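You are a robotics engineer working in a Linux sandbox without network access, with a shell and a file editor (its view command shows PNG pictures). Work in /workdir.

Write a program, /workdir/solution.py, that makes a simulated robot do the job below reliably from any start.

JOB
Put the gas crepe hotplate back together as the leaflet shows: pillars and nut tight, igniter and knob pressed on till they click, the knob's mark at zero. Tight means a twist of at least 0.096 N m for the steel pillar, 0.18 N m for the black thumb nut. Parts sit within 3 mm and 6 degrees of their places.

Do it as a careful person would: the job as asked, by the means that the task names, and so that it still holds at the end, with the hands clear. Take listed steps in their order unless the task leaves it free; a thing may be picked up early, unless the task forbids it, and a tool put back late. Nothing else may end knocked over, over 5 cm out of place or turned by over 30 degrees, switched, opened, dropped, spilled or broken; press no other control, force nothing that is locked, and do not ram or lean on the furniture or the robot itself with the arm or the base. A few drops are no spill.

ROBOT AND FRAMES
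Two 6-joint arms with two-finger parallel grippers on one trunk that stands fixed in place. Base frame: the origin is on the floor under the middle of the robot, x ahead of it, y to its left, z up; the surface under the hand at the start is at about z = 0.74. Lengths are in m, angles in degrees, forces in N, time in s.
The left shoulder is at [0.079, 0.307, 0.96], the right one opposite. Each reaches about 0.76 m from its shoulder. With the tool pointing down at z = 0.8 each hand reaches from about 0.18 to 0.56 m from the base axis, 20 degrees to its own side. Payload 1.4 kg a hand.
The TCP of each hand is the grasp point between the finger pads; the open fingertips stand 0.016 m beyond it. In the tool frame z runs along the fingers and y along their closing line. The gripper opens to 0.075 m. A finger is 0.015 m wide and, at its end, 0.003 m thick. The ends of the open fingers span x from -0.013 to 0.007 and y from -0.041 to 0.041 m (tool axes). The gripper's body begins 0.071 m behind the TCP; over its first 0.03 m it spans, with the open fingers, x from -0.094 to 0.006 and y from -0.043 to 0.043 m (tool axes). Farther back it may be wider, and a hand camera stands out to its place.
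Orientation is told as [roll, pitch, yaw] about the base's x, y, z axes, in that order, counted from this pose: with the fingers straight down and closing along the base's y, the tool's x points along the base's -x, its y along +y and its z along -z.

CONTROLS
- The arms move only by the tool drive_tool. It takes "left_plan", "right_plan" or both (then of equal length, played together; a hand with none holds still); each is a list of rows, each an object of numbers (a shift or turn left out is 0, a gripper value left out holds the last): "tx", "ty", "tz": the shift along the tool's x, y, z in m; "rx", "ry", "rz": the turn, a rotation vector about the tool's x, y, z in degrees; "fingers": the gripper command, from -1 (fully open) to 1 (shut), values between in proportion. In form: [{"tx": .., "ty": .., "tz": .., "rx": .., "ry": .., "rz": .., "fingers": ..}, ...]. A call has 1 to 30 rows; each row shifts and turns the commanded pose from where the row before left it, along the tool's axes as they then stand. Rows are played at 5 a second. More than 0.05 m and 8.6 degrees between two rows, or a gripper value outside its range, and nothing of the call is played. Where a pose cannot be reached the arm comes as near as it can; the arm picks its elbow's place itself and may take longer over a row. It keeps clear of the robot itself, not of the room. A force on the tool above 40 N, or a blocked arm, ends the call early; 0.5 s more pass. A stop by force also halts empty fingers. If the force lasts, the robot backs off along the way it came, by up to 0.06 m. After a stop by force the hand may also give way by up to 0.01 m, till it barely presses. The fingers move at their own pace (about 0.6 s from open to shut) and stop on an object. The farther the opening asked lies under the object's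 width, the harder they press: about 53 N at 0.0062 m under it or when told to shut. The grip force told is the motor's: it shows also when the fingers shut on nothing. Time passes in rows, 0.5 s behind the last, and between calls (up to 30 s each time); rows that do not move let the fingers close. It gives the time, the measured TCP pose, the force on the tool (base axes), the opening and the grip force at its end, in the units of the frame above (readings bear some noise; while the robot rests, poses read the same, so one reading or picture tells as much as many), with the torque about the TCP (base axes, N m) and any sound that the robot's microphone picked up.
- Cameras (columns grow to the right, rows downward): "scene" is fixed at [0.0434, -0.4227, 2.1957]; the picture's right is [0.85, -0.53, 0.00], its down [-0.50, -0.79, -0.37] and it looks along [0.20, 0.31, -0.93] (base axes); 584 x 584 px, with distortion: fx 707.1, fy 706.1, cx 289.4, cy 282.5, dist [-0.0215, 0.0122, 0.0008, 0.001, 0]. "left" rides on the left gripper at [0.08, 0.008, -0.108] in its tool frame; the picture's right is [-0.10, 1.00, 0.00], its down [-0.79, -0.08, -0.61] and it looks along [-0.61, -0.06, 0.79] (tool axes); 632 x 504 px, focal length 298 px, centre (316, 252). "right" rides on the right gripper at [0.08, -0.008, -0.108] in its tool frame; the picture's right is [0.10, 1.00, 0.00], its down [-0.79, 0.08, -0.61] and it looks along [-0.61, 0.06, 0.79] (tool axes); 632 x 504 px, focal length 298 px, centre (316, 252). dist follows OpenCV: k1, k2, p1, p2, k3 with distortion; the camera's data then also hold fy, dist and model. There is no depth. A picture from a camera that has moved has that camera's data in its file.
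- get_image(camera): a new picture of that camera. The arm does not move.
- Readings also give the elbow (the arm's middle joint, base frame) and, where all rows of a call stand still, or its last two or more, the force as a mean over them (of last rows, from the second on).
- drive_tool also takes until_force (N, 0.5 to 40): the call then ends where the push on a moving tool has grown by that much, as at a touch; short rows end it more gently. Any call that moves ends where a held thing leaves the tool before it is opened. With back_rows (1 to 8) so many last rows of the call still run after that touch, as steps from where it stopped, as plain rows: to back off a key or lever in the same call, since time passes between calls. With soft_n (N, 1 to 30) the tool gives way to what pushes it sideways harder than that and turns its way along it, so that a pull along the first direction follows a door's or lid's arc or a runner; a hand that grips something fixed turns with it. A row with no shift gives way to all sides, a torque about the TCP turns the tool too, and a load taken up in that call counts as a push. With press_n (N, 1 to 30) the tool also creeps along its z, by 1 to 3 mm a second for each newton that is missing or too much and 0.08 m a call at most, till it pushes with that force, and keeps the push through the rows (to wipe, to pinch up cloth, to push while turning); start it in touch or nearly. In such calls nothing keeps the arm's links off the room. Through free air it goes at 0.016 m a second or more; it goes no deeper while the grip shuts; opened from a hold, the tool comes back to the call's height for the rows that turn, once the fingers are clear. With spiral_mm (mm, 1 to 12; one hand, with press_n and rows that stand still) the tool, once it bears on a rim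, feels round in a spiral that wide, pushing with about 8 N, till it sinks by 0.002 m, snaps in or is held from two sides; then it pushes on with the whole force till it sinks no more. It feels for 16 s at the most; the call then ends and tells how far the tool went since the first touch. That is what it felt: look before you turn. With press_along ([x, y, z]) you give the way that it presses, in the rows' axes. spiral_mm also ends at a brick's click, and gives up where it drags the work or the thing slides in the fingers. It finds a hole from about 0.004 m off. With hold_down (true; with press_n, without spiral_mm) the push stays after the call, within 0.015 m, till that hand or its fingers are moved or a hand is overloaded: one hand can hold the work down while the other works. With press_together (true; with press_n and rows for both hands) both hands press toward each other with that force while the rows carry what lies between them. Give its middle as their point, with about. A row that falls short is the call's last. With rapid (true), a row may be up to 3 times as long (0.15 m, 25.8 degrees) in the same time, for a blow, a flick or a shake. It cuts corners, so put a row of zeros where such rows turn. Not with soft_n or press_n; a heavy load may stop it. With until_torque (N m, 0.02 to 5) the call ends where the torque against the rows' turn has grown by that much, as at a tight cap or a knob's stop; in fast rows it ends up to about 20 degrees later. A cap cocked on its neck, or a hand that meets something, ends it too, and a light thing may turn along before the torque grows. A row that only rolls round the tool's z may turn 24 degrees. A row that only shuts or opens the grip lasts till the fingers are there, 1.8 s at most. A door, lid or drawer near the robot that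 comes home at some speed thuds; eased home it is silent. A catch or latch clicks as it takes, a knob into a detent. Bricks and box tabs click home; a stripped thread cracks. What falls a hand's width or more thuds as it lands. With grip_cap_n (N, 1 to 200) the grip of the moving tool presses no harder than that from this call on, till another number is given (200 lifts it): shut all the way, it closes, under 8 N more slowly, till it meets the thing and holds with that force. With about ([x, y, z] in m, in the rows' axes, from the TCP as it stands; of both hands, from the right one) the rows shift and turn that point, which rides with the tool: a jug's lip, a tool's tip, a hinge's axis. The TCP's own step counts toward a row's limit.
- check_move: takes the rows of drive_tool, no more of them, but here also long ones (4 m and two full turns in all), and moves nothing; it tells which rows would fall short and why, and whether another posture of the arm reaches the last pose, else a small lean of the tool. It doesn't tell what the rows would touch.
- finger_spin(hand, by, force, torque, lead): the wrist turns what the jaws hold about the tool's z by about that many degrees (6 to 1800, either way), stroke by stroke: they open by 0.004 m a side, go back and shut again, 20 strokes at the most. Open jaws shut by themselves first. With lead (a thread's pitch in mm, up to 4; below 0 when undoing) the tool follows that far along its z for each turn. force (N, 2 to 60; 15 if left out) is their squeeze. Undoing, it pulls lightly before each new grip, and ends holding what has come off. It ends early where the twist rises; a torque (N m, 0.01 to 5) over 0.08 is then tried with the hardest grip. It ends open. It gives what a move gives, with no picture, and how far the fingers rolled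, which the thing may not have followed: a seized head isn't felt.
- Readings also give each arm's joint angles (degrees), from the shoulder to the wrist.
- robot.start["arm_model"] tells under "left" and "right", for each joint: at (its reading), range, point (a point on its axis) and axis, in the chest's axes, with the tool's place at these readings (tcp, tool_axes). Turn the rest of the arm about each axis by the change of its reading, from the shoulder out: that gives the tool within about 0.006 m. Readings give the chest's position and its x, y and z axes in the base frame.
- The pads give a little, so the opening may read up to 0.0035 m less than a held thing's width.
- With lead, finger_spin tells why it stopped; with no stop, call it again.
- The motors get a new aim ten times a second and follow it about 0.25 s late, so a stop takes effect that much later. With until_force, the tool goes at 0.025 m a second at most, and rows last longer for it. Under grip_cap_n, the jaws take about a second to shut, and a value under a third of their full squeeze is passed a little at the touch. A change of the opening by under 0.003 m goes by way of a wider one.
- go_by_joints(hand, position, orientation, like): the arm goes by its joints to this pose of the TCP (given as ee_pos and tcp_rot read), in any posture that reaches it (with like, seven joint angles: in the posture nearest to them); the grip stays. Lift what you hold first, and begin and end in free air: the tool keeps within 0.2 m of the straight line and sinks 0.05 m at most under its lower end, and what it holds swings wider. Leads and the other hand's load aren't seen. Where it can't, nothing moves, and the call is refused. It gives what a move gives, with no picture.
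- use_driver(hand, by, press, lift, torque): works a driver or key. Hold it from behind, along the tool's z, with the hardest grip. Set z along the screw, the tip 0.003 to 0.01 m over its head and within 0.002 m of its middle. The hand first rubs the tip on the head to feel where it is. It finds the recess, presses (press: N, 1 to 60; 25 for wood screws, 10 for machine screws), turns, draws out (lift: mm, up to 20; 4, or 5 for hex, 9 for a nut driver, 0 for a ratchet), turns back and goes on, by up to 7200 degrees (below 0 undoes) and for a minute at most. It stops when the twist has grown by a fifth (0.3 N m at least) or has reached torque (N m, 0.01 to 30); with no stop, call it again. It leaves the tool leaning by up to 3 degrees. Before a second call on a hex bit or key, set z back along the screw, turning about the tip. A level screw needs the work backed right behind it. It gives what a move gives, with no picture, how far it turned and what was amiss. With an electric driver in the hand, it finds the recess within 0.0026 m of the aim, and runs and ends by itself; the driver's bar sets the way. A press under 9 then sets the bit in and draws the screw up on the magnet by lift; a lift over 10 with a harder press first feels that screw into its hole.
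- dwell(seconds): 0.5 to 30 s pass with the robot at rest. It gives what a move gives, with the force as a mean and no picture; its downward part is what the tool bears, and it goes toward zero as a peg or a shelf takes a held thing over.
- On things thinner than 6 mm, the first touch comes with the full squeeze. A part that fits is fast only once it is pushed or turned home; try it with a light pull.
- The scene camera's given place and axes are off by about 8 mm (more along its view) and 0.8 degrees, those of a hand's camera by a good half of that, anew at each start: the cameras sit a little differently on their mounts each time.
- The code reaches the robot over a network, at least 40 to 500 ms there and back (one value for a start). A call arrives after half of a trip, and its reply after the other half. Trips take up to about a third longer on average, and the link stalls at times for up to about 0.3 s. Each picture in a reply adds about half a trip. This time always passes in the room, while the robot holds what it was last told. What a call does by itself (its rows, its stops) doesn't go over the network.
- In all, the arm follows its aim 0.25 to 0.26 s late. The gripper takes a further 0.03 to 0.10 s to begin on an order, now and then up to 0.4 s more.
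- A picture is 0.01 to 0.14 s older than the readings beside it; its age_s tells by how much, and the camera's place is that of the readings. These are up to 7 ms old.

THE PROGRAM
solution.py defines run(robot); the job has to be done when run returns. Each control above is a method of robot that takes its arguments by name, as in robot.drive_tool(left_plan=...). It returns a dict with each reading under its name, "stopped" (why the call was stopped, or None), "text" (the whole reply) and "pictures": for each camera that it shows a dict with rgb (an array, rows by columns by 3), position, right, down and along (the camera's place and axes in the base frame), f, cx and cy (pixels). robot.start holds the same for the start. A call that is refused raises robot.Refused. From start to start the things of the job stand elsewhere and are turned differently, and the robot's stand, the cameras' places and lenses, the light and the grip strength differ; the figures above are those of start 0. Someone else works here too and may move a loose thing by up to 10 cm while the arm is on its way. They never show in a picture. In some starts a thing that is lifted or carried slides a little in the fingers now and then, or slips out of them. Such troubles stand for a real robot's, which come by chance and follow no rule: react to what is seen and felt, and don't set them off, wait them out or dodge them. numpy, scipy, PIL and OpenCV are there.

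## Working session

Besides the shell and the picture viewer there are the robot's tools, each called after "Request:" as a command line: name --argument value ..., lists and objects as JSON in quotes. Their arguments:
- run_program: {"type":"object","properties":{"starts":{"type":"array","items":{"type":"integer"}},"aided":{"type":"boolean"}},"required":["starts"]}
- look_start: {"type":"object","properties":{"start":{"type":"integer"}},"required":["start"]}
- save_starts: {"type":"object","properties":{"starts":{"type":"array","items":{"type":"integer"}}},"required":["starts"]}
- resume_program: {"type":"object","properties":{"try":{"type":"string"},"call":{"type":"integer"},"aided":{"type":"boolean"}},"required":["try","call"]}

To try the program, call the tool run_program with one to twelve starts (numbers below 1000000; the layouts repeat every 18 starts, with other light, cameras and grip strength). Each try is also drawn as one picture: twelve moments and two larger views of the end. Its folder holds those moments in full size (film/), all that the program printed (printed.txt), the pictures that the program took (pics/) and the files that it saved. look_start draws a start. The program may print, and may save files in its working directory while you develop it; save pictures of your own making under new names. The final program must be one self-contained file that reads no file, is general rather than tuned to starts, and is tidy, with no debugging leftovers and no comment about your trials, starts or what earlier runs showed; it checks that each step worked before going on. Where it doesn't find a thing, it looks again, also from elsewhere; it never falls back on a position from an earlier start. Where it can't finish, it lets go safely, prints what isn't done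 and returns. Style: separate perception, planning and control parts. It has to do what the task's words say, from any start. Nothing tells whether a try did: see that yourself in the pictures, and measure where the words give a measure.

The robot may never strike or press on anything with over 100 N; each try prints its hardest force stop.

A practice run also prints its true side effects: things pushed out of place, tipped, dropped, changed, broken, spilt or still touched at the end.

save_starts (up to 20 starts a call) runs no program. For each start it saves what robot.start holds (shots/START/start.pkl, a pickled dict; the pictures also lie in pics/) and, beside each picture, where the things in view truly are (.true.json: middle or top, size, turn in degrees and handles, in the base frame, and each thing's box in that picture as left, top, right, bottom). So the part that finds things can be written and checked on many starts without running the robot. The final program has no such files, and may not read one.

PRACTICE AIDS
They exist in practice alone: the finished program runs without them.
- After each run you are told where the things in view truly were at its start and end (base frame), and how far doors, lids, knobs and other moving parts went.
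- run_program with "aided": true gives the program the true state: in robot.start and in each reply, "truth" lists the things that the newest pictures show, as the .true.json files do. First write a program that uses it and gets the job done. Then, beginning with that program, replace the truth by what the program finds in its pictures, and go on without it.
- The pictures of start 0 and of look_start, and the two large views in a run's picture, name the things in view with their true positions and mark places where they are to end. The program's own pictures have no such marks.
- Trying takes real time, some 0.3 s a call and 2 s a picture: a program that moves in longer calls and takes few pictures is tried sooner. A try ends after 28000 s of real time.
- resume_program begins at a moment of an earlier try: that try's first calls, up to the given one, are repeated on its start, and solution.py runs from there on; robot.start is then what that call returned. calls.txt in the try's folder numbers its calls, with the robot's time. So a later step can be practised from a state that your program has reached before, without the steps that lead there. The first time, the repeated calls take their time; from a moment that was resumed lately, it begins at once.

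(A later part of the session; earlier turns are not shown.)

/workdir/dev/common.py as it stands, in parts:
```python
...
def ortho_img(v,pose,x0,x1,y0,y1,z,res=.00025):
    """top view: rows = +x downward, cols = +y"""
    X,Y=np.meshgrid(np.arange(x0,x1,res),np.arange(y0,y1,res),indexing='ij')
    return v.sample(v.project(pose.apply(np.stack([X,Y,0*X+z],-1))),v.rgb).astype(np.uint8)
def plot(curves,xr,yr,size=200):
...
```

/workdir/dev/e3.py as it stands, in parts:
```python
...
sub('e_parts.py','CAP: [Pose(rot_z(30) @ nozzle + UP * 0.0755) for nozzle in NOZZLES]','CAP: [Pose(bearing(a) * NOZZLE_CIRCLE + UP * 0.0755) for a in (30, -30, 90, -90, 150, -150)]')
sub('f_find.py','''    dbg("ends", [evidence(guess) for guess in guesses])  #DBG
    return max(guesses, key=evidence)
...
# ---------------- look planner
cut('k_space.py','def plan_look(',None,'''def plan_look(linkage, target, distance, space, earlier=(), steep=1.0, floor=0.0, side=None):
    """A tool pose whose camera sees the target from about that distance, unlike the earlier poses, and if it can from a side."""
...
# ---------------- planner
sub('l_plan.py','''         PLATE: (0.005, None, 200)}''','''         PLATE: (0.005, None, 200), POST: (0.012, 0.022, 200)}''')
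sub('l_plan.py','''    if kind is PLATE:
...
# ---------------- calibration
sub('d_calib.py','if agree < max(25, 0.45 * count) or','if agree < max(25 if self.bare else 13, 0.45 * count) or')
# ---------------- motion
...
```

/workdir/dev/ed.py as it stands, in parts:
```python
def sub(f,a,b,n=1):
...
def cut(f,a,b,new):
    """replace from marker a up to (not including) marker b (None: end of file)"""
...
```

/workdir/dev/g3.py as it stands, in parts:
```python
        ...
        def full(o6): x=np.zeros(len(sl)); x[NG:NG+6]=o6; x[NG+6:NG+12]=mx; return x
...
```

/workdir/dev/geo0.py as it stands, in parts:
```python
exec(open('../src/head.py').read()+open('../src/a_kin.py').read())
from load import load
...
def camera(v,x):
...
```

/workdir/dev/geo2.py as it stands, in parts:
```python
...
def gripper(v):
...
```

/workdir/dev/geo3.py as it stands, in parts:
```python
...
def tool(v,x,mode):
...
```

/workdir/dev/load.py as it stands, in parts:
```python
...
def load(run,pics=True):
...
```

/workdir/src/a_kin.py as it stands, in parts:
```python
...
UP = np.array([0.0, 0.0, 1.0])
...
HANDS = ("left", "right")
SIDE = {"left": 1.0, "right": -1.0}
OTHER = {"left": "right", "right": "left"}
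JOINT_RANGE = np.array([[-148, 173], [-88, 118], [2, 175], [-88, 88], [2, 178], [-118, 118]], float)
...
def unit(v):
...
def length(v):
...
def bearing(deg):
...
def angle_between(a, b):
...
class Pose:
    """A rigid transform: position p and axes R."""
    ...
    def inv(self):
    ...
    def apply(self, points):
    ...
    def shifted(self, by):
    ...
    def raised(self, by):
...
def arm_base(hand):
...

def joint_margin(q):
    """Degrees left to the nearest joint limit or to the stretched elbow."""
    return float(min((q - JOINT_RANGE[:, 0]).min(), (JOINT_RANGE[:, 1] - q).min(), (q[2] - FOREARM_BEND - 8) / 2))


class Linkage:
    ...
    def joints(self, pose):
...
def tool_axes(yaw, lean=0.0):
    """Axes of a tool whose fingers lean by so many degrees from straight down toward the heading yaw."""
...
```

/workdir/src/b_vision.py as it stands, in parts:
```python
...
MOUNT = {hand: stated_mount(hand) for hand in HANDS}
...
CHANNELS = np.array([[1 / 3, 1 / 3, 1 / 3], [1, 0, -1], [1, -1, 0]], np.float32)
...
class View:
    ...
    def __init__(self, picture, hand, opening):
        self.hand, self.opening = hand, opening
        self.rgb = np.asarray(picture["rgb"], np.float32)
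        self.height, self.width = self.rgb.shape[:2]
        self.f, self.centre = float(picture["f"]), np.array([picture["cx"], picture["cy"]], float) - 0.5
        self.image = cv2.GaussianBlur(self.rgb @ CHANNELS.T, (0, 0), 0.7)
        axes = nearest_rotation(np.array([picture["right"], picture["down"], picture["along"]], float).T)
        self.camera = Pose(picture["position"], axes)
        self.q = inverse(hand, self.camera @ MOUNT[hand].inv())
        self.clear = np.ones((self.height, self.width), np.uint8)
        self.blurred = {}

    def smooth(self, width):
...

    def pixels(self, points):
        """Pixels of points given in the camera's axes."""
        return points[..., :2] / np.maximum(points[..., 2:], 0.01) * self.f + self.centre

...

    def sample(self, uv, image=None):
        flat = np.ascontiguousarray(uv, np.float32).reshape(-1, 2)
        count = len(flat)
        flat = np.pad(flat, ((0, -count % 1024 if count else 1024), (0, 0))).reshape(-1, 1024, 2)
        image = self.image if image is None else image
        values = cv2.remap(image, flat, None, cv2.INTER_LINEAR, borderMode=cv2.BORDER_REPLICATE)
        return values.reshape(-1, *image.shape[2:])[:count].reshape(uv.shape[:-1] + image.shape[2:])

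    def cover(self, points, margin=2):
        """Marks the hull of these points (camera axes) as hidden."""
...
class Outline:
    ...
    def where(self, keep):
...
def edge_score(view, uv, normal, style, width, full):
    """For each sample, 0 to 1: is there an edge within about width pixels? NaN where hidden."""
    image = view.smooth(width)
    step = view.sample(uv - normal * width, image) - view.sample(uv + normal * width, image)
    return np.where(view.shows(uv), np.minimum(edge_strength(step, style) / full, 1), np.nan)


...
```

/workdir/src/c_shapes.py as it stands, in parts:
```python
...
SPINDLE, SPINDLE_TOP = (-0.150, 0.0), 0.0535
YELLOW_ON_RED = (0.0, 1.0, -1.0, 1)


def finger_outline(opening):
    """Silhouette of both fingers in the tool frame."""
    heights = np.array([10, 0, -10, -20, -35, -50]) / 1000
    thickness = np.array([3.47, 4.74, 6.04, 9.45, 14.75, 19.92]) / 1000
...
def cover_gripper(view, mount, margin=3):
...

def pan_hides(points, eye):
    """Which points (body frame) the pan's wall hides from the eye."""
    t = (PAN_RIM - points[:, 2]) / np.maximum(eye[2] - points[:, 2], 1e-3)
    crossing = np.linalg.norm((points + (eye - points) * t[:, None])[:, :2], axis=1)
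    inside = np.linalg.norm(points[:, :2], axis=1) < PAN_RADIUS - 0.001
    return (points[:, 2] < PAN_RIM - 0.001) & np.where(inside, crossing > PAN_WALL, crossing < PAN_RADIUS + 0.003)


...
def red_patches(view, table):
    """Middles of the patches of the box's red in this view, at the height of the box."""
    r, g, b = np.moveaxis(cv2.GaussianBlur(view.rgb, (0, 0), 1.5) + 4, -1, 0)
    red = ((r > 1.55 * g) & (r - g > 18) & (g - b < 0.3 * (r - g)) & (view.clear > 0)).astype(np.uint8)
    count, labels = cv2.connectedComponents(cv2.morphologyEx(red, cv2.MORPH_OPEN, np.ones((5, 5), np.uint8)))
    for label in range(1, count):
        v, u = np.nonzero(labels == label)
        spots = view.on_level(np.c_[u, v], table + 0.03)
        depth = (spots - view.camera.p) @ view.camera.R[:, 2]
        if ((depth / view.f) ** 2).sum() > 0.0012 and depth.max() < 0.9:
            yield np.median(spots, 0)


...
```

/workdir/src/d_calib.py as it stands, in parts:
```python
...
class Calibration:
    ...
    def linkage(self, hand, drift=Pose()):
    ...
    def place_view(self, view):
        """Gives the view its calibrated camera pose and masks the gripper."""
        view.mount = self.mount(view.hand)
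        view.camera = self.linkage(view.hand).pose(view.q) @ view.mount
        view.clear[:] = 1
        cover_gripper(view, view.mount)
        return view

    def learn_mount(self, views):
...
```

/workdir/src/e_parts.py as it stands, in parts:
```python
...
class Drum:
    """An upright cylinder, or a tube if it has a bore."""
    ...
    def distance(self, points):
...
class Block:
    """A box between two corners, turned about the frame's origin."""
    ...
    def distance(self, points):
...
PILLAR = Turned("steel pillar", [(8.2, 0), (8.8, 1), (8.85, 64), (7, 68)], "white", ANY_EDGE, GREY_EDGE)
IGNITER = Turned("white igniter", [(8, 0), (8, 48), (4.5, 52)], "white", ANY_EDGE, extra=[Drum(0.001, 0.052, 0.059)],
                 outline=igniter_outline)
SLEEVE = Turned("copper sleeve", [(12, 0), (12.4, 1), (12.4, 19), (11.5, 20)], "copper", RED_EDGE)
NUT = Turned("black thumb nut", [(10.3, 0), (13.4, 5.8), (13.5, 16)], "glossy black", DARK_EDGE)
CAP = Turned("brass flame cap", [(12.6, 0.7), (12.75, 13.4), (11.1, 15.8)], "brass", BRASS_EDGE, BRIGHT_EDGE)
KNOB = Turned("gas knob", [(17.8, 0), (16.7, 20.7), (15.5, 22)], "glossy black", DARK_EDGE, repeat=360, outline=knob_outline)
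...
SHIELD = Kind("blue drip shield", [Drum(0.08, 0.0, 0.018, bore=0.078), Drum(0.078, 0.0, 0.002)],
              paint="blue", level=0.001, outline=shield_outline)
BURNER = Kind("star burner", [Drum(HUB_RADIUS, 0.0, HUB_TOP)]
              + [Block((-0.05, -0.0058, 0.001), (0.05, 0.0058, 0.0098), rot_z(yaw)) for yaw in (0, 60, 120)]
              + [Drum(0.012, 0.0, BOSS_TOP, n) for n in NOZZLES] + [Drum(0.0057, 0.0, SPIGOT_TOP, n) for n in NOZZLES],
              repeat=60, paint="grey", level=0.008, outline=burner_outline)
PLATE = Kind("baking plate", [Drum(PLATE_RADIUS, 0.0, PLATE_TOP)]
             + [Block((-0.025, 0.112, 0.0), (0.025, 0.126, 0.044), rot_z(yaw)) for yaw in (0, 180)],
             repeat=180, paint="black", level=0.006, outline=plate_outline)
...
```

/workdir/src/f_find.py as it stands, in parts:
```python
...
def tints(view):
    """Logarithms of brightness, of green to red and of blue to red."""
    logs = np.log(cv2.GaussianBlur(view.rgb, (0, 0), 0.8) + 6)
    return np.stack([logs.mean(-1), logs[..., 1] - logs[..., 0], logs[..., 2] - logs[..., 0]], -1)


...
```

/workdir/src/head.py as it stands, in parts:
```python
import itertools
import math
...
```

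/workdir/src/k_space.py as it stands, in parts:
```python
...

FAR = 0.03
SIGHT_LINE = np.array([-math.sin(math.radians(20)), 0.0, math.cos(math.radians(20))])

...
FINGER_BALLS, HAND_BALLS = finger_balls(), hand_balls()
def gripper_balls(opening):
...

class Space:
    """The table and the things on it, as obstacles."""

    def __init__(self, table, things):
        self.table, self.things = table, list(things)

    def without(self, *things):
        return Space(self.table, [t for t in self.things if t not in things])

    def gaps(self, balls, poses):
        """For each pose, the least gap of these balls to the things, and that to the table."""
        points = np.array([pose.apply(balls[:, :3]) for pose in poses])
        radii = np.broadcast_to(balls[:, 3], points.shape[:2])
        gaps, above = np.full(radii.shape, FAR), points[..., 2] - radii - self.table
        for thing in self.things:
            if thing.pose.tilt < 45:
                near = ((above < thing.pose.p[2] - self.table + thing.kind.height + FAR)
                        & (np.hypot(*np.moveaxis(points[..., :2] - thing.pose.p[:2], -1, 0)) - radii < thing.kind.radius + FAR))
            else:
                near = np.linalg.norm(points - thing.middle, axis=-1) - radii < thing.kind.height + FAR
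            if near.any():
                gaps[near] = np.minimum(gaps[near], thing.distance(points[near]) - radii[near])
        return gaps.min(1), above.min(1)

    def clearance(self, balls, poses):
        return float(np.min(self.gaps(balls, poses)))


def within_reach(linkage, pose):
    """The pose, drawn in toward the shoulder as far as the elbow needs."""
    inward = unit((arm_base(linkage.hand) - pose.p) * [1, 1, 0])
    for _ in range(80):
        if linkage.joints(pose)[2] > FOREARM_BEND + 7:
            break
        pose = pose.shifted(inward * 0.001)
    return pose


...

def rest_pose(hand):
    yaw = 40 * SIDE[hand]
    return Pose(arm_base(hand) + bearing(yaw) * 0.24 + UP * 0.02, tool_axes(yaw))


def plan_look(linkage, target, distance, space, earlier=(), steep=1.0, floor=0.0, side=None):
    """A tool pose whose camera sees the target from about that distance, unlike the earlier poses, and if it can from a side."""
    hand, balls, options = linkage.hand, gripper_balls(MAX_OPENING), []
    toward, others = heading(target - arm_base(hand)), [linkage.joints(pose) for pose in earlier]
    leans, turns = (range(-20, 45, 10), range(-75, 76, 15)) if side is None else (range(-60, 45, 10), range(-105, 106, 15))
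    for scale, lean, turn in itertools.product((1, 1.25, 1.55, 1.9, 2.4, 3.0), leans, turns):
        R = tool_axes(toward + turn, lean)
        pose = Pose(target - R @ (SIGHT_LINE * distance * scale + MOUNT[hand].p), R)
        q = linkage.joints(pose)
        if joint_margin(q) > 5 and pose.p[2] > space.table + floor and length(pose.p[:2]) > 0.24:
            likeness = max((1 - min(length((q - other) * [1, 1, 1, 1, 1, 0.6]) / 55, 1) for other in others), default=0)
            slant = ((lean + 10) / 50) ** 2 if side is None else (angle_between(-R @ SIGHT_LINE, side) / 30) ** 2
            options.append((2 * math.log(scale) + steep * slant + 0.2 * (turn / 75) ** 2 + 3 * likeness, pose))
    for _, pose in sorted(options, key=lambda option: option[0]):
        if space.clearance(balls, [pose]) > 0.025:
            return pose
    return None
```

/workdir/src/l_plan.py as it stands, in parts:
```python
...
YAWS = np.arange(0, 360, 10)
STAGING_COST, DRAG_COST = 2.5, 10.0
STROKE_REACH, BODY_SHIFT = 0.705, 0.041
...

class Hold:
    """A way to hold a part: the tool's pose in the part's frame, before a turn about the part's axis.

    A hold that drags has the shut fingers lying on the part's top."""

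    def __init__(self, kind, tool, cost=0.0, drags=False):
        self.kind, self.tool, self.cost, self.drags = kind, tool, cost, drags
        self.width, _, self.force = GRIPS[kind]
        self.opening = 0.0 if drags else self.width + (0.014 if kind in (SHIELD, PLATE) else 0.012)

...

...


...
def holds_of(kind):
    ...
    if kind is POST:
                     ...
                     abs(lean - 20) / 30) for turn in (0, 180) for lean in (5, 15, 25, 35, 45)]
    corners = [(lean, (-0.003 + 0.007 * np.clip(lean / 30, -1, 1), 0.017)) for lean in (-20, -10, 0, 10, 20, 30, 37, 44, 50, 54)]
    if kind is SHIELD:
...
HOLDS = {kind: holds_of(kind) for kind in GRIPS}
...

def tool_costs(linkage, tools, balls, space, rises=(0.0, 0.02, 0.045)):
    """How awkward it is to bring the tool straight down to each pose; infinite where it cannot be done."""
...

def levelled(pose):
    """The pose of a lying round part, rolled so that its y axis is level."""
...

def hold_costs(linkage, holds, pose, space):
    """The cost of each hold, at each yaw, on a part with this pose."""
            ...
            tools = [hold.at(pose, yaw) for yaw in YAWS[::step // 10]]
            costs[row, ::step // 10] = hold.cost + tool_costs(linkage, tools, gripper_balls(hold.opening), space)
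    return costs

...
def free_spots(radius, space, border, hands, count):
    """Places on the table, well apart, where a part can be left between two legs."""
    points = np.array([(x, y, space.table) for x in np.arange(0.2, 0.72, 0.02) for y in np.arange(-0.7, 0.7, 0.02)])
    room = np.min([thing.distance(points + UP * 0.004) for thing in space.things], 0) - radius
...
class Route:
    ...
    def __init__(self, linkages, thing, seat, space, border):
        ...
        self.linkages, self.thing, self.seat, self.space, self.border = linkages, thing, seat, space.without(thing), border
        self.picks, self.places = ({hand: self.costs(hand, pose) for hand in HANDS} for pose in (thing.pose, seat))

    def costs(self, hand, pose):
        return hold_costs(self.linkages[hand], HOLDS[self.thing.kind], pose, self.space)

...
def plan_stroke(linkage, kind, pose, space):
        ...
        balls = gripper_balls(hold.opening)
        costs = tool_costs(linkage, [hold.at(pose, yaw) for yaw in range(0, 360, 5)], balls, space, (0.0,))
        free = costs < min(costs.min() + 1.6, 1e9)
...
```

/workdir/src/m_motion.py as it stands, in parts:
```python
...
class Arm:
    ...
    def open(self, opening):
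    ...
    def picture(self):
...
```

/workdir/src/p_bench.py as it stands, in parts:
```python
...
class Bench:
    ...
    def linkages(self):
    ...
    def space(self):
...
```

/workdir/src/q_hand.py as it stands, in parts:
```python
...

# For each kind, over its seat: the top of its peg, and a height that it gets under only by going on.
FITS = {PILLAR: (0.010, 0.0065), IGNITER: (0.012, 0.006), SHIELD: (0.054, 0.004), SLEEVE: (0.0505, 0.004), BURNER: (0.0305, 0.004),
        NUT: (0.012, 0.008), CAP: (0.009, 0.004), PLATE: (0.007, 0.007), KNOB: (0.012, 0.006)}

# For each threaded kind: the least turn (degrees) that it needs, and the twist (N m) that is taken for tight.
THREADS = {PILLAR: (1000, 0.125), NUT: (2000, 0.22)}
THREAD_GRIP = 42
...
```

```bash
cd /workdir; grep -n -B4 -A3 "left the tool" runs/018_start100/trace.txt | cut -c1-170 | head -60; cd dev; python3 - <<'E'
import glob,pickle
for p in sorted(glob.glob('/workdir/runs/01[89]*/log.pkl')):
    o=[]
    with open(p,'rb') as f:
        while True:
            try: n,name,kw,r,t=pickle.load(f)
            except Exception: break
            if 'left the tool' in (r.get('stopped') or ''): o.append(n)
    if o: print(p,o)
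E
```

```text
156-297 937s stroke 1700.0 [-2.6 -3.4  0.6 -0.5  0.  -0. ] -0.01 idle 0.02 -0.01 27.1  
157-301 951s stroke 1870.0 [-3.2 -1.2  2.3 -0.3  0.4 -0.1] -0.02 idle 0.02 0.0 26.3  
158-305 965s stroke 2040.0 [-1.7 -2.6  0.6 -0.3 -0.3 -0.1] 0.07 idle 0.02 0.08 25.9  
159-309 979s stroke 2210.0 [-3.5 -1.5  1.6  0.   0.7  1.6] 0.21 idle 0.02 0.22 26.5  
160:313 992s !! the left arm stopped: stopped in row 7 (left hand): the held thing left the tool; the commanded pose is now the measured one 
161-316 999s strokes left 405.0 235.0 19.999999999999993 
162-318 1004s watch 0.79/40 [-0.6 -0.5 -1.3  0.1  0.1 -0. ] tru [-2.1  0.2 -0.3] T0 Y-173 z82 #45
163-321 1012s watch 0.81/40 [-0.5 -0.4 -1.3  0.   0.   0. ] tru [-2.   0.3 -0.3] T0 Y-173 z82 #46
164-322 1018s down [-0.5  0.1  0.1  0.  -0.4 -0.5] 
165:326 1034s !! the left arm stopped: stopped in row 10 (left hand): the held thing left the tool; the commanded pose is now the measured one 
166-329 1042s strokes left 405.0 235.0 19.999999999999993 
167-331 1047s watch 0.75/40 [-0.7 -0.3 -1.2 -0.   0.1  0. ] tru [-2.2  0.3 -0.2] T0 Y-178 z82 #47
168-334 1057s watch 0.76/42 [-0.4 -0.4 -1.3 -0.  -0.   0. ] tru [-1.9  0.3 -0.3] T0 Y-178 z82 #48
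169-336 1067s down [-0.1 -0.2  0.1 -0.   0.  -0.2] 
170:340 1082s !! the left arm stopped: stopped in row 10 (left hand): the held thing left the tool; the commanded pose is now the measured one 
171-343 1090s strokes left 405.0 235.0 19.999999999999993 
172-345 1095s watch 0.80/40 [-0.7 -0.4 -1.3  0.1  0.  -0. ] tru [-2.2  0.3 -0.3] T0 Y-178 z82 #49
173-348 1103s watch 0.84/40 [-0.4 -0.4 -1.4 -0.   0.1  0. ] tru [-1.9  0.3 -0.4] T0 Y-178 z82 #50
174-349 1109s down [-0.7 -0.2  0.1  0.1 -0.1 -0.1] 
175:353 1125s !! the left arm stopped: stopped in row 12 (left hand): the held thing left the tool; the commanded pose is now the measured one 
176-356 1133s strokes left 405.0 235.0 19.999999999999993 
177-358 1141s watch 0.78/40 [-0.4 -0.4 -1.3 -0.   0.   0. ] tru [-1.9  0.3 -0.3] T0 Y180 z82 #51
178-360 1146s watch 0.79/42 [-0.4 -0.3 -1.3 -0.1 -0.   0. ] tru [-1.9  0.4 -0.3] T0 Y180 z82 #52
179-361 1153s down [-0.  -0.4 -0.6 -0.1  0.1 -0.3] 
180:365 1169s !! the left arm stopped: stopped in row 11 (left hand): the held thing left the tool; the commanded pose is now the measured one 
181-368 1176s Traceback (most recent call last):
182-  File "solution.py", line 2190, in run
183-    try: job.work(); print('done',robot.t)
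/workdir/runs/018_start100/log.pkl [313, 326, 340, 353, 365]
/workdir/runs/018_start101/log.pkl [266, 279, 292, 304, 316, 328]
```

```bash
cd /workdir; grep -h " sight " runs/019_*/trace.txt runs/018_*/trace.txt | awk '{print $4}' | sort | uniq -c; grep -n -B3 "sight False" runs/019_start11[34]/trace.txt | grep -v "in hand\|lifted" | cut -c1-150 | head -30; grep -n -A12 "drag cost" runs/019_start121/trace.txt | cut -c1-150 | head -40; grep -h " check " runs/019_*/trace.txt | cut -c1-130 | tail -32
```

```text
     43 False
    132 True
runs/019_start113/trace.txt:278:733 1974s sight False drift [0. 0. 0. 0. 0. 0.] part [  42.  -426.8   20.8    0.5   -0.3 -138.6] tru [-1.6 -1.1 -1.2] 
runs/019_start113/trace.txt:280:736 1981s sight False drift [0. 0. 0. 0. 0. 0.] part [ 103.6 -218.5    7.8    5.8    3.1  -66.5] tru [ 1.  -0.8 -1.2] 
--
runs/019_start113/trace.txt:428:1237 3394s sight False drift [0. 0. 0. 0. 0. 0.] part [ 3.7  3.6 33.6 -1.3 -0.6 -0.8] tru [-3.   1.7  4.5] T2 Y-91 z12
runs/019_start113/trace.txt:430:1239 3399s sight False drift [0. 0. 0. 0. 0. 0.] part [ 0.5  0.1 17.3 -0.1 -0.2 -0.1] tru [-3.1  0.8  4.3] T1 Y-90 z11
--
runs/019_start113/trace.txt:443:1260 3466s sight False drift [0. 0. 0. 0. 0. 0.] part [-1.2 -0.1 34.1  2.7 -1.9  0.3] tru [-0.   0.3 -2.9] T1 Y-89 z76
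runs/019_start113/trace.txt:445:1262 3472s sight False drift [0. 0. 0. 0. 0. 0.] part [-0.9  0.9 19.8  0.4  0.2  0.1] tru [-0.3  0.8 -2.2] T3 Y-90 z61
--
runs/019_start114/trace.txt:112:303 1003s sight False drift [0. 0. 0. 0. 0. 0.] part [ 27.8 -29.1 101.7  -3.7   3.4 -38.8] tru [1.9 1.6 0.7] T6 Y15 z1
--
runs/019_start114/trace.txt:383:864 2590s sight False drift [0. 0. 0. 0. 0. 0.] part [ 0.7  2.3 29.2 -0.8 -0.3 -0.2] tru [1.1 1.9 3.2] T1 Y-93 z123 
runs/019_start114/trace.txt:385:867 2599s sight False drift [0. 0. 0. 0. 0. 0.] part [-0.2  0.4 13.9  0.2 -0.   0.1] tru [0.3 1.6 2.9] T1 Y-93 z110 
--
runs/019_start114/trace.txt-398-886 2661s sight True drift [ 0.  -0.3  0.2  0.   0.   0. ] part [ 0.   0.2 37.3  0.4  0.1  0.1]  
runs/019_start114/trace.txt:400:888 2666s sight False drift [ 0.  -0.3  0.2  0.   0.   0. ] part [-0.3  0.5 19.  -0.  -0.  -0. ]  
240:558 1721s == black thumb nut right False drag cost 11.5 lean 63/63 [ 773.6 -165.7  742.8] [ 728.9 -197.7  742.8] 
241-560 1732s watch 0.85/40 [ 0.2 -2.9 -0.1 -0.   0.   0. ] tru [ 0.3 -4.2 -0.1] T0 Y-25 z0 #56
242-563 1740s watch 0.82/40 [ 0.1 -0.6 -0.1 -0.   0.   0. ] tru [ 0.4 -4.7 -0.2] T0 Y-25 z0 #57
243-565 1748s down [-0.1 -0.1 -0.9  0.1  0.1 -0.1] 
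244-566 1751s drag from [-1.4 -0.6 -2.4 -0.3  0.4  0. ] [-1.8, -0.3, 2.1] 
245-567 1751s pic #58
246-568 1758s drag to [-51.6 -33.9 -15.2  -0.1   2.7  -0.2] [-44.7 -32.1   0. ] [1.5, -1.3, 1.1] 
247-569 1758s pic #59
248-570 1763s == black thumb nut right True  cost 4.3 lean 50/50 [ 722.4 -203.   742.6]  
249-572 1769s watch 0.11/38 [ 6.4  4.2  0.   0.  -0.   0. ] tru [-25.7 -23.5  -0.2] T0 Y-27 z0 #60
250-572 1769s !! a black thumb nut is not where it was 
251-581 1788s search black thumb nut 0.13 [ 755.3 -176.2  742.8] 0.0 0.8518579626070557 tru [ 0.7 -0.8  0. ] T0 Y-27 z0 
252-581 1788s == black thumb nut right True  cost 6.1 lean 54/54 [ 755.3 -176.2  742.8]  
852 2378s check True 0.79/54 [ 0.7 -0.3  0.7  0.  -0.1  0. ] tru [ 0.9 -1.2  0.1] T0 Y-105 z76 #58
874 2446s check True 0.84/54 [ 0.3  1.1  2.1  0.1 -0.1  0. ] tru [ 0.2 -0.9  1.5] T0 Y179 z76 #66
1248 3424s check True 0.70/88 [1.8 0.1 1.  0.3 0.3 1.4] tru [ 0.4 -0.4  1. ] T0 Y-90 z101 #93
1272 3500s check False 0.59/43 [ 0.7  0.  -1.1  0.   0.   0.5] tru [ 1.2  1.  -1.1] T0 Y-90 z40 #99
1274 3507s check True 0.57/59 [0.1 0.2 0.4 0.1 0.1 0.7] tru [0.7 1.2 0.4] T0 Y-90 z40 #100
137 457s check True 0.70/63 [-0.4 -0.2  1.1 -0.2  0.2 -0. ] tru [ 0.1 -1.   1.1] T0 Y-70 z40 #6
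203 680s check True 0.73/69 [-0.2 -0.4  0.6 -0.2  0.  -0. ] tru [ 1.3 -0.5  0.6] T0 Y-174 z40 #12
270 907s check True 0.63/58 [ 0.2 -0.  -0.1 -0.  -0.1  0. ] tru [-0.2 -0.  -0.1] T0 Y96 z40 #18
291 966s check True 0.90/55 [ 0.4 -0.1  0.6 -0.1  0.1 -0. ] tru [1.1 0.4 0.1] T0 Y-16 z40 #24
319 1048s check True 0.98/75 [-0.   0.4  0.6  0.2 -0.4  0. ] tru [ 0.4 -0.3  0.6] T0 Y55 z40 #30
349 1139s check True 0.86/40 [ 0.2  0.6  1.1 -0.  -0.1  0. ] tru [ 0.7 -0.1  0.6] T0 Y-124 z44 #36
376 1222s check True 0.37/237 [ 0.2 -0.1  0.8 -0.4 -0.3 -1.1] tru [0.6 0.2 0.8] T0 Y147 z64 #42
378 1228s check True 0.29/251 [ 0.3  0.5  0.5  0.   0.  -0.5] tru [0.8 0.8 0.5] T0 Y147 z64 #43
380 1232s check True 0.33/258 [-0.1  0.1  1.1 -0.   0.1 -0.9] tru [0.4 0.4 1.1] T0 Y147 z64 #44
494 1642s check True 0.64/40 [-0.1 -0.3 -0.4  0.   0.   0. ] tru [ 0.4 -0.  -0.4] T0 Y47 z82 #51
519 1716s check True 0.73/52 [ 0.5 -0.1  1.3  0.1 -0.   0. ] tru [ 0.1 -1.1  0.7] T0 Y179 z76 #59
875 2621s check True 0.80/89 [-0.2 -1.3 -0.2  0.6 -0.2 -0.7] tru [ 0.2 -0.3 -0.2] T0 Y-94 z101 #105
896 2686s check True 0.58/57 [ 0.5  0.7 -0.3  0.1 -0.  -1.3]  #111
286 872s check False 0.88/67 [ 3.8  2.8  1.6 -0.3  0.6 -7.5] tru [4.6 3.8 1.6] T0 Y-14 z40 #12
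377 1171s check True 0.81/63 [-1.  -1.8 -1.  -0.1 -0.6 -0. ] tru [-1.9 -0.9 -1. ] T0 Y-41 z40 #25
406 1259s check True 0.90/42 [-0.1 -0.4 -0.3  0.2 -0.1 -0. ] tru [ 0.3  0.5 -0.8] T0 Y147 z40 #31
463 1439s check True 0.85/78 [-0.2 -0.3  0.2  0.5 -0.6 -2.9] tru [-0.8 -0.7  0.2] T0 Y-53 z40 #38
554 1711s check True 0.22/231 [-0.2  0.   0.5 -0.3 -0.1  0.2] tru [0.2 0.8 0.5] T3 Y-29 z58 #53
556 1716s check True 0.23/260 [-1.1  0.2  0.   0.2 -0.4  0.7] tru [-0.7  0.8  0. ] T3 Y-29 z58 #54
558 1721s check True 0.26/258 [-0.4 -0.1 -0.2  0.4 -0.3  1. ] tru [-0.   0.5 -0.2] T3 Y-29 z58 #55
810 2422s check False 0.15/43 [-0.2  0.1 -0.2  0.1  0.  -0. ] tru [ 0.2 -0.2 -0.8] T3 Y-50 z74 #87
812 2426s check True 0.65/54 [-1.5  1.9 -1.   0.  -0.1  0. ] tru [-1.1  1.5 -1.6] T3 Y-50 z74 #88
835 2491s check True 0.89/54 [-0.1 -0.1 -1.1 -0.  -0.   0. ] tru [ 0.4 -0.4 -0.7] T3 Y46 z73 #96
858 2557s check True 0.89/54 [-0.1  1.1 -2.7 -0.  -0.1  0. ] tru [ 0.3  0.5 -0.3] T3 Y-145 z72 #104
882 2627s check True 1.00/54 [ 1.   1.2 -1.2 -0.1 -0.1  0. ] tru [1.5 1.7 2.2] T3 Y-171 z71 #112
905 2698s check True 0.64/143 [ 2.6  0.6  2.5 -0.9 -1.6 -0.7] tru [-0.6  0.6  0.5] T1 Y-89 z100 #118
933 2778s check True 0.90/110 [ 1.2  1.7  2.7 -0.2 -1.1  3. ] tru [-0.7  2.5  1.7] T1 Y-86 z100 #124
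```

```bash
cd /workdir/dev; cp -r ../src /tmp/src_before_021; cat > /tmp/e1.py <<'E'
from ed import *
# ---- kinematics
sub('a_kin.py','''def joint_margin(q):''','''def clamped(q):
    return np.clip(q, JOINT_RANGE[:, 0] + 0.8, JOINT_RANGE[:, 1] - 0.8)


def joint_margin(q):''')
# ---- views: less memory
sub('head.py','import itertools','import functools\nimport itertools')
sub('b_vision.py','''        self.rgb = np.asarray(picture["rgb"], np.float32)''','''        self.rgb = np.asarray(picture["rgb"], np.uint8)''')
sub('b_vision.py','''        self.image = cv2.GaussianBlur(self.rgb @ CHANNELS.T, (0, 0), 0.7)
''','')
cut('b_vision.py','        self.blurred = {}','    def pixels','''
    @functools.lru_cache(maxsize=10)
    def channels(self, width):
        """The picture's channels, blurred to suit edges that are sought within so many pixels."""
        image = cv2.transform(np.float32(self.rgb), CHANNELS)
        return cv2.GaussianBlur(image, (0, 0), 0.7 if width <= 1.5 else math.hypot(0.7, width / 3))

''')
sub('b_vision.py','''    def sample(self, uv, image=None):''','''    def sample(self, uv, width=1):''')
sub('b_vision.py','''        image = self.image if image is None else image
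        values = cv2.remap(image, flat, None, cv2.INTER_LINEAR, borderMode=cv2.BORDER_REPLICATE)
        return values.reshape(-1, *image.shape[2:])[:count].reshape(uv.shape[:-1] + image.shape[2:])''',
'''        values = cv2.remap(self.channels(max(width, 1.5)), flat, None, cv2.INTER_LINEAR, borderMode=cv2.BORDER_REPLICATE)
        return values.reshape(-1, 3)[:count].reshape(*uv.shape[:-1], 3)''')
sub('b_vision.py','''    image = view.smooth(width)
    step = view.sample(uv - normal * width, image) - view.sample(uv + normal * width, image)''','''    step = view.sample(uv - normal * width, width) - view.sample(uv + normal * width, width)''')
sub('c_shapes.py','cv2.GaussianBlur(view.rgb, (0, 0), 1.5)','cv2.GaussianBlur(np.float32(view.rgb), (0, 0), 1.5)')
sub('f_find.py','cv2.GaussianBlur(view.rgb, (0, 0), 0.8)','cv2.GaussianBlur(np.float32(view.rgb), (0, 0), 0.8)')
# ---- the deck hides things
sub('c_shapes.py','''YELLOW_ON_RED = (0.0, 1.0, -1.0, 1)
''','''YELLOW_ON_RED = (0.0, 1.0, -1.0, 1)

# Two corners of the deck that carries the robot's arms.
DECK_CORNERS = ((-0.1, -0.45, 0.80), (0.158, 0.45, 0.86))
DECK_GRID = np.array(list(itertools.product(*map(np.linspace, *DECK_CORNERS, (14, 46, 2)))))
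''')
sub('c_shapes.py','''def pan_hides''','''def cover_deck(view):
    seen = view.camera.inv().apply(DECK_GRID)
    if (seen[:, 2] > 0.04).any():
        view.cover(seen[seen[:, 2] > 0.04])


def pan_hides''')
sub('d_calib.py','''and masks the gripper."""''','''and masks the robot's own parts."""''')
sub('d_calib.py','''        cover_gripper(view, view.mount)
''','''        cover_gripper(view, view.mount)
        cover_deck(view)
''')
# ---- space
sub('k_space.py','''FAR = 0.03
''','''FAR, OWN_MARGIN, LEAST_BEND = 0.03, 0.02, 34.0
''')
cut('k_space.py','class Space:','    def gaps','''def rest_pose(hand):
    yaw = 40 * SIDE[hand]
    return Pose(arm_base(hand) + bearing(yaw) * 0.24 + UP * 0.02, tool_axes(yaw))


# What each hand can meet of the robot itself: the deck, the upper arms, and the other hand at rest.
DECK = Block(*DECK_CORNERS)
OWN_PARTS = {hand: [DECK, Drum(0.1, 0.96, 1.3, rest_pose(OTHER[hand]).p)] + [Drum(0.06, 0.86, 1.3, arm_base(side)) for side in HANDS]
             for hand in HANDS}


def own_gaps(hand, balls, poses):
    """For each pose, how far these balls are outside the margin that the robot keeps from itself."""
    points = np.array([pose.apply(balls[:, :3]) for pose in poses])
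    gaps, near = np.full(len(poses), FAR), points[..., 0].min(1) < 0.4
    if near.any():
        gaps[near] = (np.min([solid.distance(points[near]) for solid in OWN_PARTS[hand]], 0) - balls[:, 3]).min(1) - OWN_MARGIN
    return gaps


class Space:
    """The table and the things on it, as obstacles, and the hands' poses that have met with trouble."""

    def __init__(self, table, things, shunned=()):
        self.table, self.things, self.shunned = table, list(things), shunned

    def without(self, *things):
        return Space(self.table, [t for t in self.things if t not in things], self.shunned)

    def troubles(self, hand, pose):
        return sum(who == hand and length(other.p - pose.p) < 0.1 and np.trace(other.R.T @ pose.R) > 2.85 for who, other in self.shunned)

''')
cut('k_space.py','def within_reach','def plan_look','''def within_reach(linkage, pose, anchor=None):
    """The pose, drawn in as far as the elbow needs and pushed out from the robot's own parts.

    No more is asked of it than holds for the anchor, a pose from which it was raised."""
    hand, balls = linkage.hand, gripper_balls(0.04)
    bend = min(LEAST_BEND, linkage.joints(anchor)[2] - 0.1) if anchor else LEAST_BEND
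    gap = min(0.0, own_gaps(hand, balls, [anchor])[0] - 1e-4) if anchor else 0.0
    for _ in range(100):
        if linkage.joints(pose)[2] < bend:
            pose = pose.shifted(unit((arm_base(hand) - pose.p) * [1, 1, 0]) * 0.001)
        elif own_gaps(hand, balls, [pose])[0] < gap:
            pose = pose.shifted([0.002, 0.0, 0.0])
        else:
            break
    return pose


def between(linkage, first, last):
    """Poses along the straight way in joint space."""
    a, b = clamped(linkage.joints(first)), clamped(linkage.joints(last))
    count = 2 + int(np.max(np.abs(b - a) * [1, 1, 1, 0.5, 0.5, 0.3]) / 1.5)
    return [linkage.pose(a + (b - a) * t) for t in np.linspace(0, 1, count)]


def column(linkage, pose, height, step=0.025):
    """Poses from this one up to a height, as straight as the arm allows."""
    rises = np.linspace(0, height - pose.p[2], 2 + int(max(height - pose.p[2], 0) / step))[1:]
    return [within_reach(linkage, pose.raised(rise), pose if rise < 0.04 else None) for rise in rises if rise > 0.001]


def crossings(linkage, first, last):
    """Ways from one pose to another: the straight one, then ways that swing out from the robot's chest."""
    yield [first, last]
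    middle = linkage.pose(clamped(linkage.joints(first) + linkage.joints(last)) / 2)
    for out in (0.05, 0.1) if middle.p[0] < 0.35 else ():
        yield [first, middle.shifted([out, 0.0, 0.0]), last]


def plan_path(linkage, start, goal, space, balls, margin=0.018):
    """Up, across and down again, at the lowest height that keeps the margins; it halts at the corners."""
    best, best_room = None, -math.inf
    for height in min(start.p[2], goal.p[2]) + np.arange(0, 0.3, 0.015):
        up, down = column(linkage, start, height), column(linkage, goal, height)
        for way in crossings(linkage, ([start] + up)[-1], ([goal] + down)[-1]):
            poses = [pose for a, b in zip(way, way[1:]) for pose in between(linkage, a, b)]
            own = own_gaps(linkage.hand, balls, poses)
            room = min(space.clearance(balls, poses) - margin, own.min() - min(own[0], own[-1], 0.0) + 0.003)
            if room > best_room:
                best, best_room = up + up[-1:] + way[1:-1] + down[-1:] + down[::-1] + [goal], room
            if room >= 0:
                return best
    return best


''')
sub('k_space.py','clamped(linkage.joints(first) + linkage.joints(last)) / 2','clamped((linkage.joints(first) + linkage.joints(last)) / 2)')
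sub('k_space.py','(range(-20, 45, 10), range(-75, 76, 15))','(range(-40, 45, 10), range(-75, 76, 15))')
sub('k_space.py','''        if joint_margin(q) > 5 and pose.p[2] > space.table + floor and length(pose.p[:2]) > 0.24:''','''        if joint_margin(q) > 5 and q[2] > LEAST_BEND and pose.p[2] > space.table + floor:''')
sub('k_space.py','''        if space.clearance(balls, [pose]) > 0.025:
            return pose''','''        sight = np.linspace(pose.apply(MOUNT[hand].p), target + [-0.01, 0.0, 0.0], 20)
        if space.clearance(balls, [pose]) > 0.025 and own_gaps(hand, balls, [pose])[0] > 0.005 and DECK.distance(sight).min() > 0:
            return pose''')
# ---- plan
sub('l_plan.py','''class Hold:''','''# For each kind, over its seat: the top of its peg, and a height that it gets under only by going on.
FITS = {PILLAR: (0.010, 0.0065), IGNITER: (0.012, 0.006), SHIELD: (0.054, 0.004), SLEEVE: (0.0505, 0.004), BURNER: (0.0305, 0.004),
        NUT: (0.012, 0.008), CAP: (0.009, 0.004), PLATE: (0.007, 0.007), KNOB: (0.012, 0.006)}


class Hold:''')
cut('q_hand.py','# For each kind, over its seat','# For each threaded','')
sub('l_plan.py','for lean in (-20, -10, 0, 10, 20, 30, 37, 44, 50, 54)]','for lean in (-38, -30, -20, -10, 0, 10, 20, 30, 37, 44, 50, 54)]')
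cut('l_plan.py','def tool_costs','def levelled','''def tool_costs(linkage, tools, balls, space, rises=(0.0, 0.02, 0.045), lift=0.015):
    """How awkward it is to bring the tool down to each pose, the last lift of the way straight; infinite where it cannot be done.

    An elbow that is nearly straight is dear, because the motors then sense forces that are not there."""
    leans = np.array([angle_between(tool.R[:, 2], -UP) for tool in tools])
    margins = np.array([joint_margin(linkage.joints(tool)) if lean < 72 else 0 for tool, lean in zip(tools, leans)])
    costs, good = np.full(len(tools), math.inf), np.nonzero(margins > 1.5)[0]
    if len(good):
        tools = [tools[k] for k in good]
        lifted = np.array([linkage.joints(tool.raised(lift)) for tool in tools])
        margins = np.minimum(margins[good], [joint_margin(q) for q in lifted])
        bends = np.minimum(lifted[:, 2], [linkage.joints(tool)[2] for tool in tools])
        gap, floor = (np.reshape(gaps, (len(good), -1)).min(1) for gaps in space.gaps(balls, [t.raised(z) for t in tools for z in rises]))
        low = np.array([space.table + 0.008 - (tool.apply(HAND_BALLS[:, :3])[:, 2] - HAND_BALLS[:, 3]).min() for tool in tools])
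        own = own_gaps(linkage.hand, balls, tools)
        terms = [leans[good] / 35, (14 - margins) / 9, (LEAST_BEND + 3 - bends) / 3, (0.008 - gap) / 0.004, low / 0.004, (0.012 - own) / 0.008]
        total = np.sum(np.maximum(terms, 0) ** 2, 0) + [TROUBLE_COST * space.troubles(linkage.hand, tool) for tool in tools]
        costs[good] = np.where((gap > 0.001) & (floor > 0.0012) & (margins > 0.8) & (own > -0.004), total, math.inf)
    return costs


''')
sub('l_plan.py','STAGING_COST, DRAG_COST = 2.5, 10.0','STAGING_COST, DRAG_COST, TROUBLE_COST = 2.5, 10.0, 3.0')
sub('l_plan.py','def hold_costs(linkage, holds, pose, space):','def hold_costs(linkage, holds, pose, space, lift=0.015):')
sub('l_plan.py','gripper_balls(hold.opening), space)\n    return costs','gripper_balls(hold.opening), space, lift=lift)\n    return costs')
sub('l_plan.py','''        self.picks, self.places = ({hand: self.costs(hand, pose) for hand in HANDS} for pose in (thing.pose, seat))

    def costs(self, hand, pose):
        return hold_costs(self.linkages[hand], HOLDS[self.thing.kind], pose, self.space)''','''        self.picks = {hand: self.costs(hand, thing.pose) for hand in HANDS}
        self.places = {hand: self.costs(hand, seat, FITS[thing.kind][0] + 0.005) for hand in HANDS}

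    def costs(self, hand, pose, lift=0.015):
        return hold_costs(self.linkages[hand], HOLDS[self.thing.kind], pose, self.space, lift)''')
sub('l_plan.py','np.arange(0.2, 0.72, 0.02)','np.arange(0.26, 0.72, 0.02)')
sub('l_plan.py','balls, space, (0.0,))','balls, space, (0.0,), 0.005)')
E
PYTHONPATH=. python3 /tmp/e1.py; sed -i 's/v.sample(v.project(pose.apply(np.stack(\[X,Y,0\*X+z\],-1))),v.rgb).astype(np.uint8)/cv2.remap(v.rgb,np.float32(v.project(pose.apply(np.stack([X,Y,0*X+z],-1)))),None,1)/' common.py
(timeout 560 python3 p14.py all 0 1 2 3 4 5 6 7 8 > /tmp/pa.txt 2>&1 & timeout 560 python3 p14.py all 9 10 11 12 13 14 15 16 17 > /tmp/pb.txt 2>&1; wait); cat /tmp/pa.txt /tmp/pb.txt
```

```text
0 pil:l10/10(0.3)[140@20,100@37] pil:l0/0(0.0)[200@0,115@30] pil:Ll30/60(3.7)[200@0,200@0] ign:l10/10(1.1) shi:r8/8(1.1) sle:r44/44(3.5) bur:r20/20(0.7) nut:r10/10(0.3)[200@0,145@20] cap:l10/10(0.5) cap:l10/10(0.2) cap:l0/0(0.0) cap:r0/0(0.0) cap:r10/10(0.2) cap:r0/0(0.0) pla:l18/18(0.9) kno:l0/0(1.6) 34s
1 pil:l0/0(0.0)[200@10,50@50] pil:l0/0(0.0)[200@0,75@50] pil:l0/0(0.0)[200@0,200@10] ign:l10/10(1.0) shi:l8/8(1.1) sle:r37/37(2.5) bur:r37/37(2.3) nut:l50/50(4.2)[200@0,95@44] cap:l0/0(0.0) cap:NONE cap:l0/0(0.0) cap:l0/0(0.0) cap:NONE cap:l0/0(0.4) pla:l19/18(0.9) kno:l0/0(1.9) 22s
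2 pil:l70/70(17.1)[-,-] pil:l30/30(2.0)[110@44,60@65] pil:l20/20(5.5)>r30/30(2.3)[65@65,105@44] ign:l30/30(3.4) shi:r45/45(4.4) sle:r50/50(5.0) bur:r50/50(4.3) nut:r50/50(4.3)[65@54,55@54] cap:l54/54(8.4) cap:NONE cap:l44/44(3.2) cap:r44/44(3.4) cap:r44/44(3.2) cap:r37/37(2.3) pla:l46/46(5.1) kno:l20/20(1.4) 25s
3 pil:l44/44(3.2)[75@50,55@50] pil:l0/0(0.0)[200@10,105@44] pil:l20/20(1.2)[120@37,200@10] ign:Ll0/0(8.3)>l25/65(4.0) shi:r8/8(1.1) sle:rD57/57(9.8)>r54/54(8.0) bur:r30/30(1.6) nut:r50/50(4.2)[120@37,110@44] cap:l30/30(1.6) cap:r37/37(2.2) cap:l30/30(1.5) cap:r20/20(1.2) cap:r20/20(1.5) cap:r10/10(0.6) pla:l36/36(3.2) kno:l0/0(0.4) 50s
4 pil:l37/37(2.2)[90@44,95@37] pil:l0/0(0.0)[200@0,145@20] pil:l20/20(0.9)[115@30,200@0] ign:l0/0(1.1) shi:r8/8(1.1) sle:r30/30(2.4) bur:r10/10(0.6) nut:r20/20(0.8)[135@30,165@20] cap:r54/54(6.2) cap:r20/20(0.7) cap:l0/0(0.0) cap:r0/0(0.0) cap:r54/54(5.0) cap:r0/0(0.0) pla:l18/18(0.9) kno:l0/0(0.4) 21s
5 pil:l0/0(0.0)[200@0,90@44] pil:l10/10(0.2)[200@0,95@37] pil:l0/0(0.0)[200@0,200@0] ign:l20/20(2.1) shi:l8/8(1.1) sle:l0/0(0.4) bur:r30/30(1.5) nut:r20/20(1.0)[200@0,135@37] cap:l0/0(0.0) cap:r30/30(1.5) cap:l20/20(0.7) cap:l38/38(2.6) cap:r30/30(1.8) cap:r20/20(0.8) pla:l18/18(0.9) kno:l0/0(3.3)>r10/10(0.8) 25s
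6 pil:l0/0(0.1)[165@20,20@50] pil:l0/0(0.0)[200@0,55@50] pil:l0/0(0.0)[200@0,145@30] ign:l10/10(1.0) shi:l8/8(1.1) sle:r37/37(3.1) bur:l30/30(1.5) nut:r50/50(4.2)[200@0,100@54] cap:l44/44(3.2) cap:l20/20(0.9) cap:l20/20(0.7) cap:l0/0(0.0) cap:l37/37(2.4) cap:r30/30(1.5) pla:l18/18(0.9) kno:l10/10(0.9) 22s
7 pil:l10/10(0.4)[140@30,95@44] pil:l0/0(0.0)[200@0,115@37] pil:l0/0(0.0)[200@0,200@0] ign:Ll10/10(10.8)>l25/65(4.3) shi:l8/8(1.1) sle:r20/20(1.2) bur:r20/20(0.8) nut:r37/37(2.8)[200@0,130@30] cap:l38/38(3.0) cap:r20/20(1.1) cap:l20/20(1.0) cap:l0/0(0.0) cap:r10/10(0.3) cap:r30/30(1.5) pla:l18/18(0.9) kno:l20/20(3.5)>l0/0(0.4) 47s
8 pil:l50/50(4.2)[35@50,30@65] pil:Ll3/0(8.3)>l40/50(3.5)[165@20,95@50] pil:Ll20/70(4.4)[85@37,140@30] ign:l20/20(1.6) shi:r45/45(4.4) sle:r37/37(2.6) bur:r37/37(2.3) nut:l37/37(2.3)[105@44,100@50] cap:r50/50(4.1) cap:r44/44(3.2) cap:r44/44(3.2) cap:r30/30(1.6) cap:r30/30(1.7) cap:r37/37(2.3) pla:l36/36(3.2) kno:l0/0(0.6) 36s
9 pil:l37/37(2.2)[100@50,105@44] pil:l0/0(0.0)[200@0,150@30] pil:LNONE[125@37,200@0] ign:l0/0(1.1) shi:r8/8(1.1) sle:r0/0(0.5) bur:r20/20(0.6) nut:r37/37(2.5)[125@30,160@20] cap:r30/30(1.5) cap:r20/20(0.8) cap:l0/0(0.1) cap:r0/0(0.0) cap:r0/0(0.0) cap:r0/0(0.0) pla:l18/18(0.9) kno:l0/0(0.4) 20s
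10 pil:l30/30(1.7)[105@44,75@50] pil:l0/0(0.0)[200@0,110@44] pil:l10/10(0.2)[150@20,200@10] ign:l0/0(1.1) shi:r8/8(1.1) sle:r37/37(2.5) bur:r30/30(1.5) nut:r30/30(1.5)[160@20,115@37] cap:r37/37(2.4) cap:l30/30(1.5) cap:r37/37(2.2) cap:r10/10(0.3) cap:r44/44(3.2) cap:r10/10(0.3) pla:l18/18(0.9) kno:l0/0(0.4) 21s
11 pil:l20/20(0.7)[130@30,95@44] pil:l0/0(0.0)[200@0,115@37] pil:l0/0(0.0)[200@0,200@0] ign:l10/10(1.1) shi:r8/8(1.1) sle:l10/10(1.1) bur:r20/20(0.7) nut:r44/44(3.4)[200@0,130@30] cap:l30/30(1.5) cap:l20/20(0.7) cap:l0/0(0.5) cap:r0/0(0.0) cap:r10/10(0.2) cap:r10/10(0.2) pla:l18/18(0.9) kno:l20/20(1.6) 23s
12 pil:l10/10(0.2)[155@20,15@65] pil:l0/0(0.0)[200@0,55@50] MISSING ign:l10/10(1.1) shi:r31/31(2.6) sle:l0/0(0.3) bur:l20/20(0.7) nut:r44/44(3.2)[200@0,100@54] cap:l0/0(0.0) cap:l10/10(0.8) cap:l0/0(0.0) cap:lD48/48(9.9)>l50/50(5.8) cap:l0/0(0.0) cap:l0/0(0.0) pla:l18/18(1.0) kno:l20/20(1.3) 23s
13 pil:r37/37(2.2)[25@65,90@44] pil:l10/10(0.4)[145@30,150@20] pil:l0/0(2.5)>r0/0(0.0)[65@50,200@0] ign:r20/20(1.6) shi:r8/8(1.1) sle:r10/10(0.8) bur:r50/50(4.1) nut:rD57/57(11.3)>r50/50(4.5)[95@50,135@20] cap:r30/30(1.5) cap:r30/30(1.5) cap:r20/20(1.0) cap:r0/0(0.0) cap:r0/0(0.0) cap:r0/0(0.1) pla:l27/27(1.5) kno:l0/0(0.4) 32s
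14 pil:l30/30(1.5)[120@37,80@50] pil:l0/0(0.0)[200@0,105@44] pil:Ll10/10(8.5)>l45/45(3.3)[200@10,200@10] ign:l10/10(1.1) shi:r38/38(3.4) sle:r30/30(1.7) bur:r30/30(1.5) nut:r30/30(1.5)[200@10,115@37] cap:l10/10(0.5) cap:r30/30(1.6) cap:r54/54(7.3) cap:l10/10(0.4) cap:l0/0(0.0) cap:r10/10(0.3) pla:l18/18(0.9) kno:l0/0(0.5) 36s
15 pil:l44/44(3.3)[60@50,40@50] pil:l0/0(0.0)[200@10,100@44] pil:l30/30(2.0)[100@37,170@20] ign:Ll35/55(10.5)>l10/10(1.3) shi:r8/8(1.1) sle:rD65/65(10.6)>r54/54(8.0) bur:r30/30(2.0) nut:rD53/53(9.5)>r44/44(3.3)[105@37,105@44] cap:l37/37(2.2) cap:r37/37(2.4) cap:l20/20(0.9) cap:r30/30(1.5) cap:r30/30(1.5) cap:r30/30(1.5) pla:l27/27(1.6) kno:l0/0(0.4) 34s
16 pil:l37/37(2.2)[95@44,-] pil:l0/0(0.0)[200@0,35@65] pil:l0/0(0.0)[200@10,105@44] ign:l0/0(1.1) shi:r51/50(6.8) sle:rD57/57(9.6)>r50/50(6.1) bur:r54/54(4.8) nut:r54/54(5.3)[160@20,45@54] cap:l20/20(1.3) cap:l37/37(2.2) cap:l0/0(0.0) cap:r44/44(3.2) cap:l0/0(0.1) cap:l30/30(2.1) pla:l36/36(3.2) kno:l20/20(1.3) 18s
17 pil:r44/44(3.2)[25@65,85@44] pil:l10/10(0.3)[135@20,145@20] pil:l0/0(2.5)>r0/0(0.0)[65@50,200@0] ign:r20/20(1.6) shi:r8/8(1.1) sle:r50/50(5.2) bur:r10/10(0.6) nut:r30/30(1.5)[100@50,145@30] cap:r30/30(1.5) cap:r30/30(1.5) cap:r20/20(0.9) cap:r0/0(0.2) cap:r0/0(0.0) cap:r0/0(0.1) pla:l27/27(1.5) kno:l0/0(0.4) 28s
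```

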